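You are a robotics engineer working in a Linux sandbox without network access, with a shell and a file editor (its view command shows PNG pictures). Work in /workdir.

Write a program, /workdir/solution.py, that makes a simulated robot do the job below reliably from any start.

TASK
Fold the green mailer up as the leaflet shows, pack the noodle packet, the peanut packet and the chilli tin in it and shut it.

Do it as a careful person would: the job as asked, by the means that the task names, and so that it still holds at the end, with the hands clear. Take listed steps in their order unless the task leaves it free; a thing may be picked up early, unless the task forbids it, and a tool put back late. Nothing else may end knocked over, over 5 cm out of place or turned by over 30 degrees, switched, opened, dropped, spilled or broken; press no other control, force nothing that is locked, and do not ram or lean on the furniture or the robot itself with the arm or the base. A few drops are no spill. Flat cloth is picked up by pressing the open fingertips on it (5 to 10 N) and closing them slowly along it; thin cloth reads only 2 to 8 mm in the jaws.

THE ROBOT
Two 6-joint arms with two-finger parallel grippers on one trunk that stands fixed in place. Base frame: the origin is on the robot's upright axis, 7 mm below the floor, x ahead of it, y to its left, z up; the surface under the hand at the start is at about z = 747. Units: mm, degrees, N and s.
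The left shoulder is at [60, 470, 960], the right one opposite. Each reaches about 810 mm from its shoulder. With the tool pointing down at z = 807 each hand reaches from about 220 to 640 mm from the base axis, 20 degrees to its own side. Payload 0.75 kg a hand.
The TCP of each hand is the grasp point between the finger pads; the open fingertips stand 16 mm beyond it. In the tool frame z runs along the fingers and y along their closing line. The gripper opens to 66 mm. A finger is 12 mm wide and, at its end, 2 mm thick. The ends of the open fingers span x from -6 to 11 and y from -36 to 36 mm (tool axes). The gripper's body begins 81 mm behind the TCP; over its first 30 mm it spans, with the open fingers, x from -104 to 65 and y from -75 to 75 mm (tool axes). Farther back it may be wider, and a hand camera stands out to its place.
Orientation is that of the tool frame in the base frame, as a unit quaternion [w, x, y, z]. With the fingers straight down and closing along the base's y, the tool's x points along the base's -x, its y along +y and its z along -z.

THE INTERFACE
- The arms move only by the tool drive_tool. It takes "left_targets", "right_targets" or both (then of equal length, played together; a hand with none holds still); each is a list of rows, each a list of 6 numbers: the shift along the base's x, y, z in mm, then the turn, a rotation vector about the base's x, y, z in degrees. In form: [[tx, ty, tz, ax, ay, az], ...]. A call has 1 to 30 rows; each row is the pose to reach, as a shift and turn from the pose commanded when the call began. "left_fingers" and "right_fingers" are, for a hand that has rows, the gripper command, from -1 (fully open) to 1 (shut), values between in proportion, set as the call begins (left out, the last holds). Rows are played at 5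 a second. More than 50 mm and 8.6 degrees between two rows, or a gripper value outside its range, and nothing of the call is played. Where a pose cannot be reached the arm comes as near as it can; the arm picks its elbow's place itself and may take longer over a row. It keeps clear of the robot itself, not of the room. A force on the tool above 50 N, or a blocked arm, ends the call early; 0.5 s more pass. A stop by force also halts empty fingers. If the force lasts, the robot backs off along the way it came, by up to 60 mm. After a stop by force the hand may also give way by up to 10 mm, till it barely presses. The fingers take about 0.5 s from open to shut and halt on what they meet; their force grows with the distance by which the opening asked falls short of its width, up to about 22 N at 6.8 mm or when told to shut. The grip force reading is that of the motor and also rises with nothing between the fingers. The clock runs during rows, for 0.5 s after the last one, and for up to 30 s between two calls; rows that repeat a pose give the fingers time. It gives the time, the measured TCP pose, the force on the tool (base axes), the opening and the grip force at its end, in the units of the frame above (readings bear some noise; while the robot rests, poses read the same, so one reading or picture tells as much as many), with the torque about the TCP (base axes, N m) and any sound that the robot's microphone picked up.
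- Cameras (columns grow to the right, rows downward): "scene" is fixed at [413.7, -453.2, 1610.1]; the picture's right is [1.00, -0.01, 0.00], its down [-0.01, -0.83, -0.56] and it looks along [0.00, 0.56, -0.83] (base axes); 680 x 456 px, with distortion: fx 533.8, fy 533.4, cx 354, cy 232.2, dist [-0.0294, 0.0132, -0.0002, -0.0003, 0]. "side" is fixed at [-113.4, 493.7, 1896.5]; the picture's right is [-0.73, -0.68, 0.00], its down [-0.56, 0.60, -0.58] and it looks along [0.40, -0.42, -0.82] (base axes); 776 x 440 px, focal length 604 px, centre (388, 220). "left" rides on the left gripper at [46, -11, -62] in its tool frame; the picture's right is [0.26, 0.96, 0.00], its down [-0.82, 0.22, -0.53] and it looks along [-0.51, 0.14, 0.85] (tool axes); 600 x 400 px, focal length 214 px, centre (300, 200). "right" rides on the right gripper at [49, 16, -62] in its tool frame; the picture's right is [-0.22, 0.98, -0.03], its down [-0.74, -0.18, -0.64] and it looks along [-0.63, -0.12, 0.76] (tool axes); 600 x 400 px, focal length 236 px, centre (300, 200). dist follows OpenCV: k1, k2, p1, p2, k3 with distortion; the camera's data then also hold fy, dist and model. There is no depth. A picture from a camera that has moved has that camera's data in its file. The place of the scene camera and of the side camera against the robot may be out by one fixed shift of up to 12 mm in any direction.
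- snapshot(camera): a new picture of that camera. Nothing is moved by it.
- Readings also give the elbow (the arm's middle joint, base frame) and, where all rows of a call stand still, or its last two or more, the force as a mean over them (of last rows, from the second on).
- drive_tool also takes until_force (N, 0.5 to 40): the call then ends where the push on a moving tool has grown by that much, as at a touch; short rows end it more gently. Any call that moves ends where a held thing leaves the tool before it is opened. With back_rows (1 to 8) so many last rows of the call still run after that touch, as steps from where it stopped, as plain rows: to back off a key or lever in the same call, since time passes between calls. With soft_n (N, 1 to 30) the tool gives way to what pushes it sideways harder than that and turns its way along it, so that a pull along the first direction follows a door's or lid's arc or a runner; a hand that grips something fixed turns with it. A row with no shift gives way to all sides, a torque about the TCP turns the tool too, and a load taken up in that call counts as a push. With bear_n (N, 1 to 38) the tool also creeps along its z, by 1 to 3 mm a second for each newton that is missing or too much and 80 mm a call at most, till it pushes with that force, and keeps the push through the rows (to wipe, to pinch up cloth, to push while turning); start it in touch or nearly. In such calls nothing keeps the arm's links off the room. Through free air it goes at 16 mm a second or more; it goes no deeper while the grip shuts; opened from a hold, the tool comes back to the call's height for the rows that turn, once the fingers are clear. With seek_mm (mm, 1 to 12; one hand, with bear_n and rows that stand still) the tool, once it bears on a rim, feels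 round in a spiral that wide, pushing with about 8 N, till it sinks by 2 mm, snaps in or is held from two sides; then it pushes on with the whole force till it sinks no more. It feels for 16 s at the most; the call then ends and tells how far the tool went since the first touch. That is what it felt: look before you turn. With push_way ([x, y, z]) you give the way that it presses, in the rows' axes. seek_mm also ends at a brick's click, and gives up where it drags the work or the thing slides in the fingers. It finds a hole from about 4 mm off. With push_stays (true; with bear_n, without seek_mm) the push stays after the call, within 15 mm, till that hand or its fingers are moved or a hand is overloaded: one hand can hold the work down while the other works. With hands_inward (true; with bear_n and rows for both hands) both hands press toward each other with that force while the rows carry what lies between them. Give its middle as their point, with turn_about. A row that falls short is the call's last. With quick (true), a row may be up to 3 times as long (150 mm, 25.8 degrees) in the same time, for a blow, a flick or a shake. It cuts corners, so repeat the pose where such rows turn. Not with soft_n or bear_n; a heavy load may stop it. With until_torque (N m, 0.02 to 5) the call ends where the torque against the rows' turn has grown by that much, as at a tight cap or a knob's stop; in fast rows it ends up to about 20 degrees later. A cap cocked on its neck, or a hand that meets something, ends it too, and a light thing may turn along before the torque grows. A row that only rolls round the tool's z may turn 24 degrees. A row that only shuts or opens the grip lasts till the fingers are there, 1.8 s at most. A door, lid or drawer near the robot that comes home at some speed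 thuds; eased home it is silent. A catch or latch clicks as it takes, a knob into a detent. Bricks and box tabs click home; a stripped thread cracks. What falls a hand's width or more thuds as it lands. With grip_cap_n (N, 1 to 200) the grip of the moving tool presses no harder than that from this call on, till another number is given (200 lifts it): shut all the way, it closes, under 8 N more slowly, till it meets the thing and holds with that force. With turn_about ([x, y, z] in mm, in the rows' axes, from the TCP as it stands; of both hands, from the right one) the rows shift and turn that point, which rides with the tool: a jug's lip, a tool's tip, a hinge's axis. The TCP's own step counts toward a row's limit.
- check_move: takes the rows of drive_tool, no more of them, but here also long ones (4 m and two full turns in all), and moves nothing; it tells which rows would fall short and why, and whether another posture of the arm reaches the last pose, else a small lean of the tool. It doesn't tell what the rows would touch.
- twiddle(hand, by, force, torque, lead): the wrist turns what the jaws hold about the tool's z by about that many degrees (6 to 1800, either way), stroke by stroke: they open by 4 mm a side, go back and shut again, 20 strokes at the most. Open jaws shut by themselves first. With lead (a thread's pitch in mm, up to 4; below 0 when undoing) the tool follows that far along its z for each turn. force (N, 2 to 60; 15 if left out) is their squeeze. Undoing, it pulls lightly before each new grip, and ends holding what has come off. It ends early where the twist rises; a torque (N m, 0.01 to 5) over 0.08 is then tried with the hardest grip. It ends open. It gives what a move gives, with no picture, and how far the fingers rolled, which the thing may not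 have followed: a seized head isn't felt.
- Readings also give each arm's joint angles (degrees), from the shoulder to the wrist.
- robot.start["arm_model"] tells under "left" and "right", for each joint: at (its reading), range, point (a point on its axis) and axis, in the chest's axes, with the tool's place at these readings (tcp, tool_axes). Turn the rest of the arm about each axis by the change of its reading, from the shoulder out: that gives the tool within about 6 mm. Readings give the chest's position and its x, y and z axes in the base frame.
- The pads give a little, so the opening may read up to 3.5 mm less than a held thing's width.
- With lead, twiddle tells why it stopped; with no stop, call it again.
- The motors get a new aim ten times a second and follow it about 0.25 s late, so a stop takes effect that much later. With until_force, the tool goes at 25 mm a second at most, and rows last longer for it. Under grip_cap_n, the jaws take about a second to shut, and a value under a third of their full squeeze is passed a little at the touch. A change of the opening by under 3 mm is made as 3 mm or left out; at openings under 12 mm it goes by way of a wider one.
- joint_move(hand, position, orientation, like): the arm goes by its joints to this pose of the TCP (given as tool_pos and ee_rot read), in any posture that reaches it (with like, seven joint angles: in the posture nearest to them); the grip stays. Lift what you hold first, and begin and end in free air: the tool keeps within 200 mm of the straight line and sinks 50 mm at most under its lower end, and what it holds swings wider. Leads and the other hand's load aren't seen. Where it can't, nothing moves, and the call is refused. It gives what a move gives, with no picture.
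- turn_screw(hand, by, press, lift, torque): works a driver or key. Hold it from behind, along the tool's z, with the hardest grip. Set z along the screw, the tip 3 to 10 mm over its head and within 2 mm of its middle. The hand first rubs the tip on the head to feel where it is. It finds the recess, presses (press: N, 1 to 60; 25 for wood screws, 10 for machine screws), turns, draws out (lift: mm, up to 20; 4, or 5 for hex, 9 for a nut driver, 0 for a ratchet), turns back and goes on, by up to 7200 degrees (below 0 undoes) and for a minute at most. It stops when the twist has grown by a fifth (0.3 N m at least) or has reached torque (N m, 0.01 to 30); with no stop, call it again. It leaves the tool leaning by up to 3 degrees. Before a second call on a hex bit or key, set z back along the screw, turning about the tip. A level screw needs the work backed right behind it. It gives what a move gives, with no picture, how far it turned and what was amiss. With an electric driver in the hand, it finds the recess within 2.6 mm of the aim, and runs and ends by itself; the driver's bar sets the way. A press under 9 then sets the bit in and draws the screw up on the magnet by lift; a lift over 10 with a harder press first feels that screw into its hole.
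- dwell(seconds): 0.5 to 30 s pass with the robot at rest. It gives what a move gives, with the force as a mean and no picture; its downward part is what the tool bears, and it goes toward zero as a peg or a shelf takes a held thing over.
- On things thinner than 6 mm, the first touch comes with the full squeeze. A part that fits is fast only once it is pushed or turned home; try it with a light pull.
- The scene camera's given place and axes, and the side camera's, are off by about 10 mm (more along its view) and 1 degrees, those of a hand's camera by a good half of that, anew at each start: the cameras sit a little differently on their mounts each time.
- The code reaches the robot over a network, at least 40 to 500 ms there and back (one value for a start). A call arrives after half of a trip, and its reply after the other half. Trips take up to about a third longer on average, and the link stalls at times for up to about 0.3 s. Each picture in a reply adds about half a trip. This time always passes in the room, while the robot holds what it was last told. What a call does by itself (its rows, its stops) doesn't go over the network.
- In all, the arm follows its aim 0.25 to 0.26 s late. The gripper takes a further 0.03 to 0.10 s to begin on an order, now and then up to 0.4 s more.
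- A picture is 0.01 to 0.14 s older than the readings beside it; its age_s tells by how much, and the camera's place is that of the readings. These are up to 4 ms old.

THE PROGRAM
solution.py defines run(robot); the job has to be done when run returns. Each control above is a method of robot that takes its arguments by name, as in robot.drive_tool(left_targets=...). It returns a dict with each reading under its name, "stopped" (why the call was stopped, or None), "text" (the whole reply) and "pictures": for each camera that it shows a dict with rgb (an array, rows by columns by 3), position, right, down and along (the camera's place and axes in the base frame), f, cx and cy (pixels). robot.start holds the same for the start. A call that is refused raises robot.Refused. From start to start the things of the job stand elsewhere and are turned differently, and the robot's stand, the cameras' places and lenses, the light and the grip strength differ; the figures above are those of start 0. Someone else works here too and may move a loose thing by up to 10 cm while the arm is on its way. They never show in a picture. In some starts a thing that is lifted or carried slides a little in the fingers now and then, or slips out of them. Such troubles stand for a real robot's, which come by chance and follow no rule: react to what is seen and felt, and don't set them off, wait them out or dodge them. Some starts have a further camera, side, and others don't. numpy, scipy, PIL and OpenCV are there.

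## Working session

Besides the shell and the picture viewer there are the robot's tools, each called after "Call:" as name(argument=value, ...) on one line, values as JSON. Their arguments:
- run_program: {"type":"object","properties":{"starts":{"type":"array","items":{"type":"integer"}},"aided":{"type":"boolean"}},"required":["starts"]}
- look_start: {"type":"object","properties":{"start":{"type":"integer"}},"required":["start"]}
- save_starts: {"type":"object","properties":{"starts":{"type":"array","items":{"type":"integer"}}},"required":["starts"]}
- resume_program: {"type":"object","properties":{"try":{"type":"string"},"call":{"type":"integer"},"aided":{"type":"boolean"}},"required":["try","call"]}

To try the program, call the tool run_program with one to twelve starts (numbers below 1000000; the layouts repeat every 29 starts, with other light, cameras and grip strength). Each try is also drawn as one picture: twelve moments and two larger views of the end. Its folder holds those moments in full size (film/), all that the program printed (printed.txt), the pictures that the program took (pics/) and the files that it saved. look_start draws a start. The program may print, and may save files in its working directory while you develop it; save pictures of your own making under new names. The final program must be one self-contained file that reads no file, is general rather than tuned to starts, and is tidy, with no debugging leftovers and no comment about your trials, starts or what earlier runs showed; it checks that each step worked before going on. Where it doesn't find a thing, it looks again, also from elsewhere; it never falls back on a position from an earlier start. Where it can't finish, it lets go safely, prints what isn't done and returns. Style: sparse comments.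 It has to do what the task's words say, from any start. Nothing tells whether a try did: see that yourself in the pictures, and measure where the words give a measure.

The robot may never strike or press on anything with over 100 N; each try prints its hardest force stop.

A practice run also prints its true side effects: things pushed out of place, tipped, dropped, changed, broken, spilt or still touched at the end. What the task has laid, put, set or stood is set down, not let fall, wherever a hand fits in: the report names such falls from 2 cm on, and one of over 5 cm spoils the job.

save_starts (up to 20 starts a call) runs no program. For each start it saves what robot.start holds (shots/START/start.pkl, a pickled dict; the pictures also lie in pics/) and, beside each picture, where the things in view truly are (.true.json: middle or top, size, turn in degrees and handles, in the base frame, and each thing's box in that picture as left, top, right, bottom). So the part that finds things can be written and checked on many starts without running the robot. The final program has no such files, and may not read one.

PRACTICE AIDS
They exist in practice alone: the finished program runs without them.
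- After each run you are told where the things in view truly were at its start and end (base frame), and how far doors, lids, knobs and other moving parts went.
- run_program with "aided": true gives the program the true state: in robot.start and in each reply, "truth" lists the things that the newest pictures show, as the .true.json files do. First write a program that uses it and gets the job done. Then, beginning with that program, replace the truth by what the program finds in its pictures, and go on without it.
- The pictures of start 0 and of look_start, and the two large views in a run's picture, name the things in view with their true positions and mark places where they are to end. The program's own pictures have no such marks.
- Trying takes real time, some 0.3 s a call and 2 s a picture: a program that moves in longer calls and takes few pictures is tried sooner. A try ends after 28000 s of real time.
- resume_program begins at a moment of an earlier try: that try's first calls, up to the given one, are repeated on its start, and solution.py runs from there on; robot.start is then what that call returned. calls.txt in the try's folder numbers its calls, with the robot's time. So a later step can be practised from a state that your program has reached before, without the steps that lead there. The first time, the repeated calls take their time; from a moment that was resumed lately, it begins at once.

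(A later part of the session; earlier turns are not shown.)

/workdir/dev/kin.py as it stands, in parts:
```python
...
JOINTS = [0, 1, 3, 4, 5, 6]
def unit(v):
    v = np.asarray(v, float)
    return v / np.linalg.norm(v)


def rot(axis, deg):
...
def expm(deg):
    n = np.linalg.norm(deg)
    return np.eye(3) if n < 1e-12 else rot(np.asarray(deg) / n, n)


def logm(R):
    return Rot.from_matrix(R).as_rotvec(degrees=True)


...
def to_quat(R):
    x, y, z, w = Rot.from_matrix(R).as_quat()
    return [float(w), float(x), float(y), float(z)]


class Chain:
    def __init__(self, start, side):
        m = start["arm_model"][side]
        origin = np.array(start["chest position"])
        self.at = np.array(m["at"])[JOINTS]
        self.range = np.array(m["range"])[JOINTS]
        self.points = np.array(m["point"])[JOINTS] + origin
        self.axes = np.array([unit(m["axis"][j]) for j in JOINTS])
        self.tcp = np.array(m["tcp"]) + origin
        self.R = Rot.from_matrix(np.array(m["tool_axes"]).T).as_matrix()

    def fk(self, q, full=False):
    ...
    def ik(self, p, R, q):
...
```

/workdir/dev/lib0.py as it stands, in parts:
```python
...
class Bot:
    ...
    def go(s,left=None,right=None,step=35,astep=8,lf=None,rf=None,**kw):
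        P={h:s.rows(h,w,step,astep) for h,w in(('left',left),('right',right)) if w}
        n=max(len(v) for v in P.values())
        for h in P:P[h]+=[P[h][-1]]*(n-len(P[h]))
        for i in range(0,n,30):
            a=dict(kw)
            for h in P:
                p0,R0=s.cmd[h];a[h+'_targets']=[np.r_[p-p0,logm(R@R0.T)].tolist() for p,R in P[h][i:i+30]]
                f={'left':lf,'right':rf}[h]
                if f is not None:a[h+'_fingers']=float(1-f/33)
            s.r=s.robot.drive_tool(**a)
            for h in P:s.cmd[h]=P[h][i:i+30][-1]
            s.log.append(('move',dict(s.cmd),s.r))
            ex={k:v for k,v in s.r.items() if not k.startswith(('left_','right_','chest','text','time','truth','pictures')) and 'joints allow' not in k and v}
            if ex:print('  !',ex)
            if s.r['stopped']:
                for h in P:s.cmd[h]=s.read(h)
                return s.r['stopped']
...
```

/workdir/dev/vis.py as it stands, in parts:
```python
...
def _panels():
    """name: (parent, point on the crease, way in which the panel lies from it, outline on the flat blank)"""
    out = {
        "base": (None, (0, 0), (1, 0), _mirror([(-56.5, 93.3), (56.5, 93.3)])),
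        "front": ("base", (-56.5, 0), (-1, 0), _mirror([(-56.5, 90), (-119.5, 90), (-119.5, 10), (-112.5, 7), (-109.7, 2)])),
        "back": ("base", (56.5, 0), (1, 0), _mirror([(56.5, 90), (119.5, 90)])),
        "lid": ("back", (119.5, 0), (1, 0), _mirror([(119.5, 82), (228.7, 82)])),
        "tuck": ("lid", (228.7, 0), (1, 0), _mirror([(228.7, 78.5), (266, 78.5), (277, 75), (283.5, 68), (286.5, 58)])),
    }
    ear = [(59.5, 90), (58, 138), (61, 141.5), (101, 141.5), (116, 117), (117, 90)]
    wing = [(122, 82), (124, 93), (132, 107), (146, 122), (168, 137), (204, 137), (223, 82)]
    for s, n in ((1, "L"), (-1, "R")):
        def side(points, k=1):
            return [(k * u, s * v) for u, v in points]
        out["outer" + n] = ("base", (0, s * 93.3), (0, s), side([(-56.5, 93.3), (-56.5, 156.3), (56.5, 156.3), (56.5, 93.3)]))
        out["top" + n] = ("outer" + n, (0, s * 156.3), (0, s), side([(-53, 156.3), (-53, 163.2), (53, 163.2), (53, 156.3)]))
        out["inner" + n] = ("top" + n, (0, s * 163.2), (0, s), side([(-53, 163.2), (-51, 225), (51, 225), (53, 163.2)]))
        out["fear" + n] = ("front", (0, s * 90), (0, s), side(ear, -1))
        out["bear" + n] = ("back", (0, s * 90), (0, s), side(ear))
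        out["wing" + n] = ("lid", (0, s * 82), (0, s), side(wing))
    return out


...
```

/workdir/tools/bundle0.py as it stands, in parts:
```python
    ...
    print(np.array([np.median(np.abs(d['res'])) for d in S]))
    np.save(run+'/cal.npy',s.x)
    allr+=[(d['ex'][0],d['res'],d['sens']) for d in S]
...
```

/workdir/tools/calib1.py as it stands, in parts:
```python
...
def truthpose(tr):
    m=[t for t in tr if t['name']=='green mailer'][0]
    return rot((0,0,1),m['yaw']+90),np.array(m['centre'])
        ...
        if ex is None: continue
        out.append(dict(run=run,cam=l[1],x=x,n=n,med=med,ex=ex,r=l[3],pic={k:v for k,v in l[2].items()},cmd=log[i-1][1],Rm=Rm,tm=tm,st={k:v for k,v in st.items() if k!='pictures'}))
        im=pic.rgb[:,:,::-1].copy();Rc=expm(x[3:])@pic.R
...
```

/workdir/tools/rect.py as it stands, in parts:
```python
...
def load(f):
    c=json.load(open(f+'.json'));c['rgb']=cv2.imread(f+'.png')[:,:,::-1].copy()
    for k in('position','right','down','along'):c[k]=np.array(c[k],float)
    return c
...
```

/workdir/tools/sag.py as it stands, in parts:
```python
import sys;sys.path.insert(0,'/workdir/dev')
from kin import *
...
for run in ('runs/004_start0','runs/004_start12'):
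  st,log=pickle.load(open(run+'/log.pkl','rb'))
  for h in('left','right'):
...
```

```bash
cd /workdir; python3 - <<'E'
import re
s=open('dev/vis.py').read()
s=s.replace('[(-56.5, 90), (-119.5, 90), (-119.5, 10), (-112.5, 7), (-109.7, 2)]','[(-56.5, 90.5), (-119.4, 90.5), (-119.4, 11), (-111.6, 8), (-108.6, 2)]')
s=s.replace('[(56.5, 90), (119.5, 90)]','[(56.5, 90.5), (119.5, 90.5)]').replace('[(119.5, 82), (228.7, 82)]','[(119.5, 83), (229.7, 83)]')
s=s.replace('[(228.7, 78.5), (266, 78.5), (277, 75), (283.5, 68), (286.5, 58)]','[(228.7, 77.4), (266, 77.4), (276.5, 74.2), (283, 67.7), (286.3, 58)]')
s=s.replace('(58, 138), (61, 141.5), (101, 141.5), (116, 117), (117, 90)]','(58, 138), (61, 142.1), (101.3, 142.4), (115.9, 117), (117.4, 90)]')
s=s.replace('(124, 93), (132, 107), (146, 122), (168, 137), (204, 137), (223, 82)]','(124, 93), (132.2, 106.8), (146.6, 121.3), (168.3, 136.1), (203.8, 136.1), (223, 82)]')
s=s.replace('[(-56.5, 93.3), (-56.5, 156.3), (56.5, 156.3), (56.5, 93.3)]','[(-58, 93.3), (-58, 157), (58, 157), (58, 93.3)]')
s=s.replace('[(-53, 156.3), (-53, 163.2), (53, 163.2), (53, 156.3)]','[(-53.6, 156.3), (-53.6, 163.2), (53.6, 163.2), (53.6, 156.3)]')
s=s.replace('[(-53, 163.2), (-51, 225), (51, 225), (53, 163.2)]','[(-53.6, 163.2), (-50.7, 224.6), (50.7, 224.6), (53.6, 163.2)]')
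open('dev/vis.py','w').write(s)
E
cat > dev/motion.py <<'E'
import numpy as np
from kin import *

X, Y, Z = np.eye(3)
SIDES = ("left", "right")
TIP = np.array([3.5, 0.0, 15.5])


class Stuck(Exception):
    pass


def frame(along, closing):
    z = unit(along)
    y = unit(closing - z * (z @ closing))
    return np.c_[np.cross(y, z), y, z]


class Arm:
    """One arm with its joint offsets, sag and friction. Poses are those of the shut fingertips."""

    def __init__(self, start, side):
        self.side = side
        self.chain = Chain(start, side)
        self.offset = np.zeros(6)
        self.friction = np.array([0.26, 0.66, 0.42, 0.2, 0.15, 0.35])
        self.weight = np.ones(6)
        self.samples = []
        self.drift = np.zeros(3)
        self.read(start)
        self.resync()

    def read(self, reply):
        rough = np.array(reply[self.side + "_joint angles"])[JOINTS]
        self.tcp = np.array(reply[self.side + "_tool_pos"])
        p, _, points, axes = self.chain.fk(rough, True)
        J = np.cross(axes, p - points).T * np.pi / 180
        self.q = rough + J.T @ np.linalg.solve(J @ J.T + np.eye(3), self.tcp - p)
        self.width = reply[self.side + "_width"]
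        self.force = np.array(reply[self.side + "_contact_force"])

    def resync(self):
        self.q_cmd = self.q - self.sag(self.q)
        self.q_aim = self.q.copy()
        self.lead = np.zeros(6)

    def sag(self, q):
        p, R, P, A = self.chain.fk(q, True)
        lever = np.cross([P[2] - P[1], P[4] - P[2], p - P[4], 100 * R[:, 0]], -1e-3 * Z) @ A.T
        gain = [[0, 3.6, 0, 0, 0, 0], [0, 1.45, 1.8, 0, 0, 0], [0, 0.9, 0.9, 2.6, 1.9, 0], [0, 0, 0, 0, 0, -1.8]]
        return np.sum(lever * gain, 0) * self.weight

    def tip_at(self, q):
        p, R = self.chain.fk(q + self.offset)
        return p + R @ TIP, R

    def pose(self):
        return self.tip_at(self.q)

    def aim(self):
        return self.tip_at(self.q_aim)

    def solve(self, p, R, seed=None):
        q, miss = self.chain.ik(p - R @ TIP, R, (self.q_aim if seed is None else seed) + self.offset)
        return q - self.offset, miss

    def joints_along(self, poses):
        out, q = [], self.q_aim
        for p, R in poses:
            q, miss = self.solve(p, R, q)
            if miss > 1.5:
                raise Stuck(f"the {self.side} hand does not reach {np.round(p)}")
            out.append(q)
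        return out

    def commands(self, path):
        """Motor aims that lead each joint by its friction and hold it up against its sag."""
        out, at, lead = [], self.q.copy(), self.lead.copy()
        for q in path:
            step = q - at
            lead = np.where(np.abs(step) > 0.04, np.sign(step), lead)
            at = np.where(np.abs(step) > 0.04, q, at)
            out.append((q, q - self.sag(q) + lead * self.friction, lead))
        return out


def between(a, b, step, turn):
    w = logm(b[1] @ a[1].T)
    n = int(max(1, np.ceil(np.linalg.norm(b[0] - a[0]) / step), np.ceil(np.linalg.norm(w) / turn)))
    return [(a[0] + (b[0] - a[0]) * i / n, expm(w * i / n) @ a[1]) for i in range(1, n + 1)]


class Body:
    def __init__(self, robot, model=None):
        self.robot = robot
        self.reply = robot.start
        self.arms = {s: Arm({**robot.start, **(model or {})}, s) for s in SIDES}
        self.sounds = []

    def take(self, reply):
        self.reply = reply
        for arm in self.arms.values():
            arm.read(reply)

    def jump(self, side, pose, seed=None):
        arm = self.arms[side]
        q, miss = arm.solve(*pose, seed)
        if miss > 1.5:
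            raise Stuck(f"the {side} hand does not reach {np.round(pose[0])}")
        q, q_cmd, lead = arm.commands([q])[0]
        p, R = arm.chain.fk(q_cmd)
        self.take(self.robot.joint_move(hand=side, position=p.tolist(), orientation=to_quat(R), like=np.insert(q_cmd, 2, 0).tolist()))
        arm.q_aim, arm.q_cmd, arm.lead = q, q_cmd, lead

    def play(self, paths, grips=None, **options):
        """Plays joint paths, one row a point. Returns why it stopped early, or None."""
        count = max(len(p) for p in paths.values())
        plans = {s: self.arms[s].commands(list(p) + [p[-1]] * (count - len(p))) for s, p in paths.items()}
        rows = {s: [] for s in plans}
        last = {s: self.arms[s].chain.fk(self.arms[s].q_cmd) for s in plans}
        for i in range(count):
            poses = {s: self.arms[s].chain.fk(plans[s][i][1]) for s in plans}
            parts = {s: between(last[s], poses[s], 48, 8.4) for s in plans}
            n = max(len(p) for p in parts.values())
            for s, part in parts.items():
                rows[s] += [(pose, plans[s][i]) for pose in part + [poses[s]] * (n - len(part))]
            last = poses
        origin = {s: self.arms[s].chain.fk(self.arms[s].q_cmd) for s in plans}
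        for i in range(0, len(next(iter(rows.values()))), 30):
            args = dict(options)
            for s, (p0, R0) in origin.items():
                args[s + "_targets"] = [np.r_[p - p0, logm(R @ R0.T)].tolist() for (p, R), _ in rows[s][i:i + 30]]
                if grips and s in grips and i == 0:
                    args[s + "_fingers"] = float(np.clip(1 - grips[s] / 33, -1, 1))
            self.take(self.robot.drive_tool(**args))
            for s in plans:
                arm = self.arms[s]
                origin[s], (arm.q_aim, arm.q_cmd, arm.lead) = rows[s][i:i + 30][-1]
            if self.reply["stopped"]:
                for s in plans:
                    self.arms[s].resync()
                return self.reply["stopped"]
        return None

    def move(self, ways, step=35, turn=7, grips=None, **options):
        paths = {}
        for s, way in ways.items():
            poses, last = [], self.arms[s].aim()
            for pose in way:
                poses += between(last, pose, step, turn)
                last = pose
            paths[s] = self.arms[s].joints_along(poses)
        return self.play(paths, grips, **options)
E
cat > dev/lab.py <<'E'
import numpy as np,pickle,time
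from motion import *
from vis import *
np.set_printoptions(precision=1,suppress=True,linewidth=200)
NAMES={'front wall':'front','back wall':'back','lid':'lid','tuck flap':'tuck'}
for a,n in(('left','L'),('right','R')):
    for k,v in{'outer wall':'outer','wall top':'top','inner wall':'inner','front ear':'fear','back ear':'bear','lid wing':'wing'}.items():NAMES[a+' '+k]=v+n
def tstate(tr):
    A={};M=None
    for t in tr or []:
        if t['name']=='green mailer':M=t
        elif t['name'][13:] in NAMES and 'now' in t:A[NAMES[t['name'][13:]]]=t['now']
    return M,A
def lean(az,tilt):
    return rot(Z,az)@np.array([np.sin(np.radians(tilt)),0,-np.cos(np.radians(tilt))])
def ori(az,tilt,roll):
    """fingers point toward azimuth az, tilt from vertical. roll 0: block on the upper side, hand camera beneath, closing line level"""
    return rot(Z,az)@rot(Y,-tilt)@rot(Z,roll)@np.diag([-1.,1,-1])
class Lab(Body):
    def __init__(s,robot,run='/workdir/runs/004_start0'):
        st,_=pickle.load(open(run+'/log.pkl','rb'))
        super().__init__(robot,{'arm_model':st['arm_model']})
        s.x=np.load(run+'/cal.npy');s.arms['left'].offset=s.x[4:10];s.arms['right'].offset=s.x[16:22]
        s.log=[];s.locate();s.t0=time.time()
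    def locate(s):
        M,_=tstate(s.reply.get('truth'));s.Rm=rot(Z,M['yaw']+90+s.x[3]);s.tm=np.array(M['centre'])+s.x[:3]
    def P(s,u,v,z,R): return s.Rm@[u,v,z]+s.tm,s.Rm@R
    def take(s,r):
        super().take(r)
        ex={k:v for k,v in r.items() if not k.startswith(('left_','right_','chest','text','time','truth','pictures')) and 'joints allow' not in k and v}
        if ex:print('  !',ex)
    def rep(s,tag='',hs=SIDES):
        M,A=tstate(s.reply.get('truth'));o=f"{tag:8s} #{s.robot._n if isinstance(s.robot._n,int) else ''}"
        for h in hs:
            a=s.arms[h];p=(a.pose()[0]-s.tm)@s.Rm;e=(a.pose()[0]-a.aim()[0])@s.Rm
            o+=f" {h[0]}{p} e{e} F{(a.force@s.Rm).round()} w{a.width:.0f}"
        if M:o+=f" M{np.array(M['centre']).astype(int)} {M['yaw']:.0f}/{M['tilt']:.0f}"
        print(o,' '.join(f'{k}={v:.0f}' for k,v in sorted(A.items()) if abs(v)>.9))
    def snap(s,*cs):
        for c in cs:
            r=s.robot.snapshot(camera=c);s.log.append(('pic',c,r['pictures'][c],s.reply,r.get('truth')));s.reply={**s.reply,'truth':r.get('truth')}
    def save(s): pickle.dump((s.robot.start,s.log),open('log.pkl','wb'));print('real',round(time.time()-s.t0))
E
cat > solution.py <<'E'
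import sys; sys.path.insert(0,'/workdir/dev')
from lab import *
def run(robot):
    b=Lab(robot);P=b.P
    R=ori(90,45,90)
    b.jump('right',P(0,-245,80,R))
    L=ori(-60,30,0)
    b.jump('left',P(0,20,80,L))
    b.snap('right');b.rep()
    b.move({'left':[P(0,20,20,L)],'right':[P(0,-245,20,R)]},grips={'left':0,'right':0});b.rep()
    for z in(10,5,2,0,-2,-4,-6):
        b.move({'left':[P(0,20,z,L)],'right':[P(0,-240,z,R)]});b.rep(str(z))
    for v in(-230,-220,-210,-200):
        b.move({'right':[P(0,v,-4,R)]},step=5);b.rep(str(v))
    b.snap('side','right');b.rep()
    for z in(5,15,25):
        b.move({'right':[P(0,-200,z,R)]},step=5);b.rep(str(z))
    b.snap('right');b.rep()
    b.save()
E
```

```text
(no output)
```

Call:
run_program(starts=[0], aided=true)

```text
start 0: the program crashed; ended at 0 s after 0 calls; force stops 0; side effects: none; picture: runs/006_start0/film.png
truly, at the start (base frame, mm): green mailer middle [368.0, -96.0, 749.0], turned -99.0 degrees; noodle packet middle [299.0, 245.0, 764.0], turned 94.0 degrees; green mailer inside top [372.0, -96.0, 750.0], turned -99.0 degrees; peanut packet middle [365.0, 238.0, 764.0], turned 97.0 degrees; chilli tin middle [504.0, 223.0, 764.0], turned 102.0 degrees; small goods board middle [394.0, 239.0, 751.0], turned -87.0 degrees; green mailer front wall middle [282.0, -81.0, 749.0], turned to 0.0 degrees (shut 90.0, open 0.0); green mailer left front ear middle [302.0, 32.0, 749.0], turned to -0.0 degrees (shut 90.0, open 0.0); green mailer left inner wall middle [400.0, 96.0, 749.0], turned to 0.0 degrees (shut 90.0, open 0.0); green mailer left outer wall middle [389.0, 28.0, 749.0], turned to -0.0 degrees (shut 90.0, open 0.0); green mailer left wall top middle [394.0, 62.0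, 749.0], turned to 0.0 degrees (shut 90.0, open 0.0); green mailer right front ear middle [264.0, -195.0, 749.0], turned to -0.0 degrees (shut 90.0, open 0.0); green mailer right outer wall middle [348.0, -219.0, 749.0], turned to -0.0 degrees (shut 90.0, open 0.0); green mailer back wall middle [455.0, -110.0, 749.0], turned to -0.0 degrees (shut 90.0, open 0.0); green mailer left back ear middle [472.0, 3.0, 749.0], turned to 0.0 degrees (shut 90.0, open 0.0); green mailer right wall top middle [342.0, -253.0, 749.0], turned to 0.0 degrees (shut 90.0, open 0.0)
truly, at the end (base frame, mm): green mailer middle [368.0, -96.0, 749.0], turned -99.0 degrees; noodle packet middle [299.0, 245.0, 764.0], turned 94.0 degrees; green mailer inside top [372.0, -96.0, 750.0], turned -99.0 degrees; peanut packet middle [365.0, 238.0, 764.0], turned 97.0 degrees; chilli tin middle [504.0, 223.0, 764.0], turned 102.0 degrees; small goods board middle [394.0, 239.0, 751.0], turned -87.0 degrees; green mailer front wall middle [282.0, -81.0, 749.0], turned to 0.0 degrees (shut 90.0, open 0.0); green mailer left front ear middle [302.0, 32.0, 749.0], turned to -0.0 degrees (shut 90.0, open 0.0); green mailer left inner wall middle [400.0, 96.0, 749.0], turned to 0.0 degrees (shut 90.0, open 0.0); green mailer left outer wall middle [389.0, 28.0, 749.0], turned to -0.0 degrees (shut 90.0, open 0.0); green mailer left wall top middle [394.0, 62.0, 749.0], turned to 0.0 degrees (shut 90.0, open 0.0); green mailer right front ear middle [264.0, -195.0, 749.0], turned to -0.0 degrees (shut 90.0, open 0.0); green mailer right outer wall middle [348.0, -219.0, 749.0], turned to -0.0 degrees (shut 90.0, open 0.0); green mailer back wall middle [455.0, -110.0, 749.0], turned to -0.0 degrees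 (shut 90.0, open 0.0); green mailer left back ear middle [472.0, 3.0, 749.0], turned to 0.0 degrees (shut 90.0, open 0.0); green mailer right wall top middle [342.0, -253.0, 749.0], turned to 0.0 degrees (shut 90.0, open 0.0)
truly, parts that move: green mailer front wall turns from 90 (shut) to 0 (open) degrees: 0 at the start, 0 to 0 on the way, 0 at the end; green mailer left front ear turns from 90 (shut) to 0 (open) degrees: -0 at the start, -0 to -0 on the way, -0 at the end; green mailer left inner wall turns from 90 (shut) to 0 (open) degrees: 0 at the start, 0 to 0 on the way, 0 at the end; green mailer left outer wall turns from 90 (shut) to 0 (open) degrees: -0 at the start, -0 to -0 on the way, -0 at the end; green mailer left wall top turns from 90 (shut) to 0 (open) degrees: 0 at the start, 0 to 0 on the way, 0 at the end; green mailer right front ear turns from 90 (shut) to 0 (open) degrees: -0 at the start, -0 to -0 on the way, -0 at the end; green mailer right outer wall turns from 90 (shut) to 0 (open) degrees: -0 at the start, -0 to -0 on the way, -0 at the end; green mailer back wall turns from 90 (shut) to 0 (open) degrees: -0 at the start, -0 to -0 on the way, -0 at the end
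Traceback (most recent call last):
  File "solution.py", line 6, in run
    b.jump('right',P(0,-245,80,R))
    ~~~~~~^^^^^^^^^^^^^^^^^^^^^^^^
  File "/workdir/dev/motion.py", line 109, in jump
    raise Stuck(f"the {side} hand does not reach {np.round(pose[0])}")
motion.Stuck: the right hand does not reach [ 329. -341.  829.]
```

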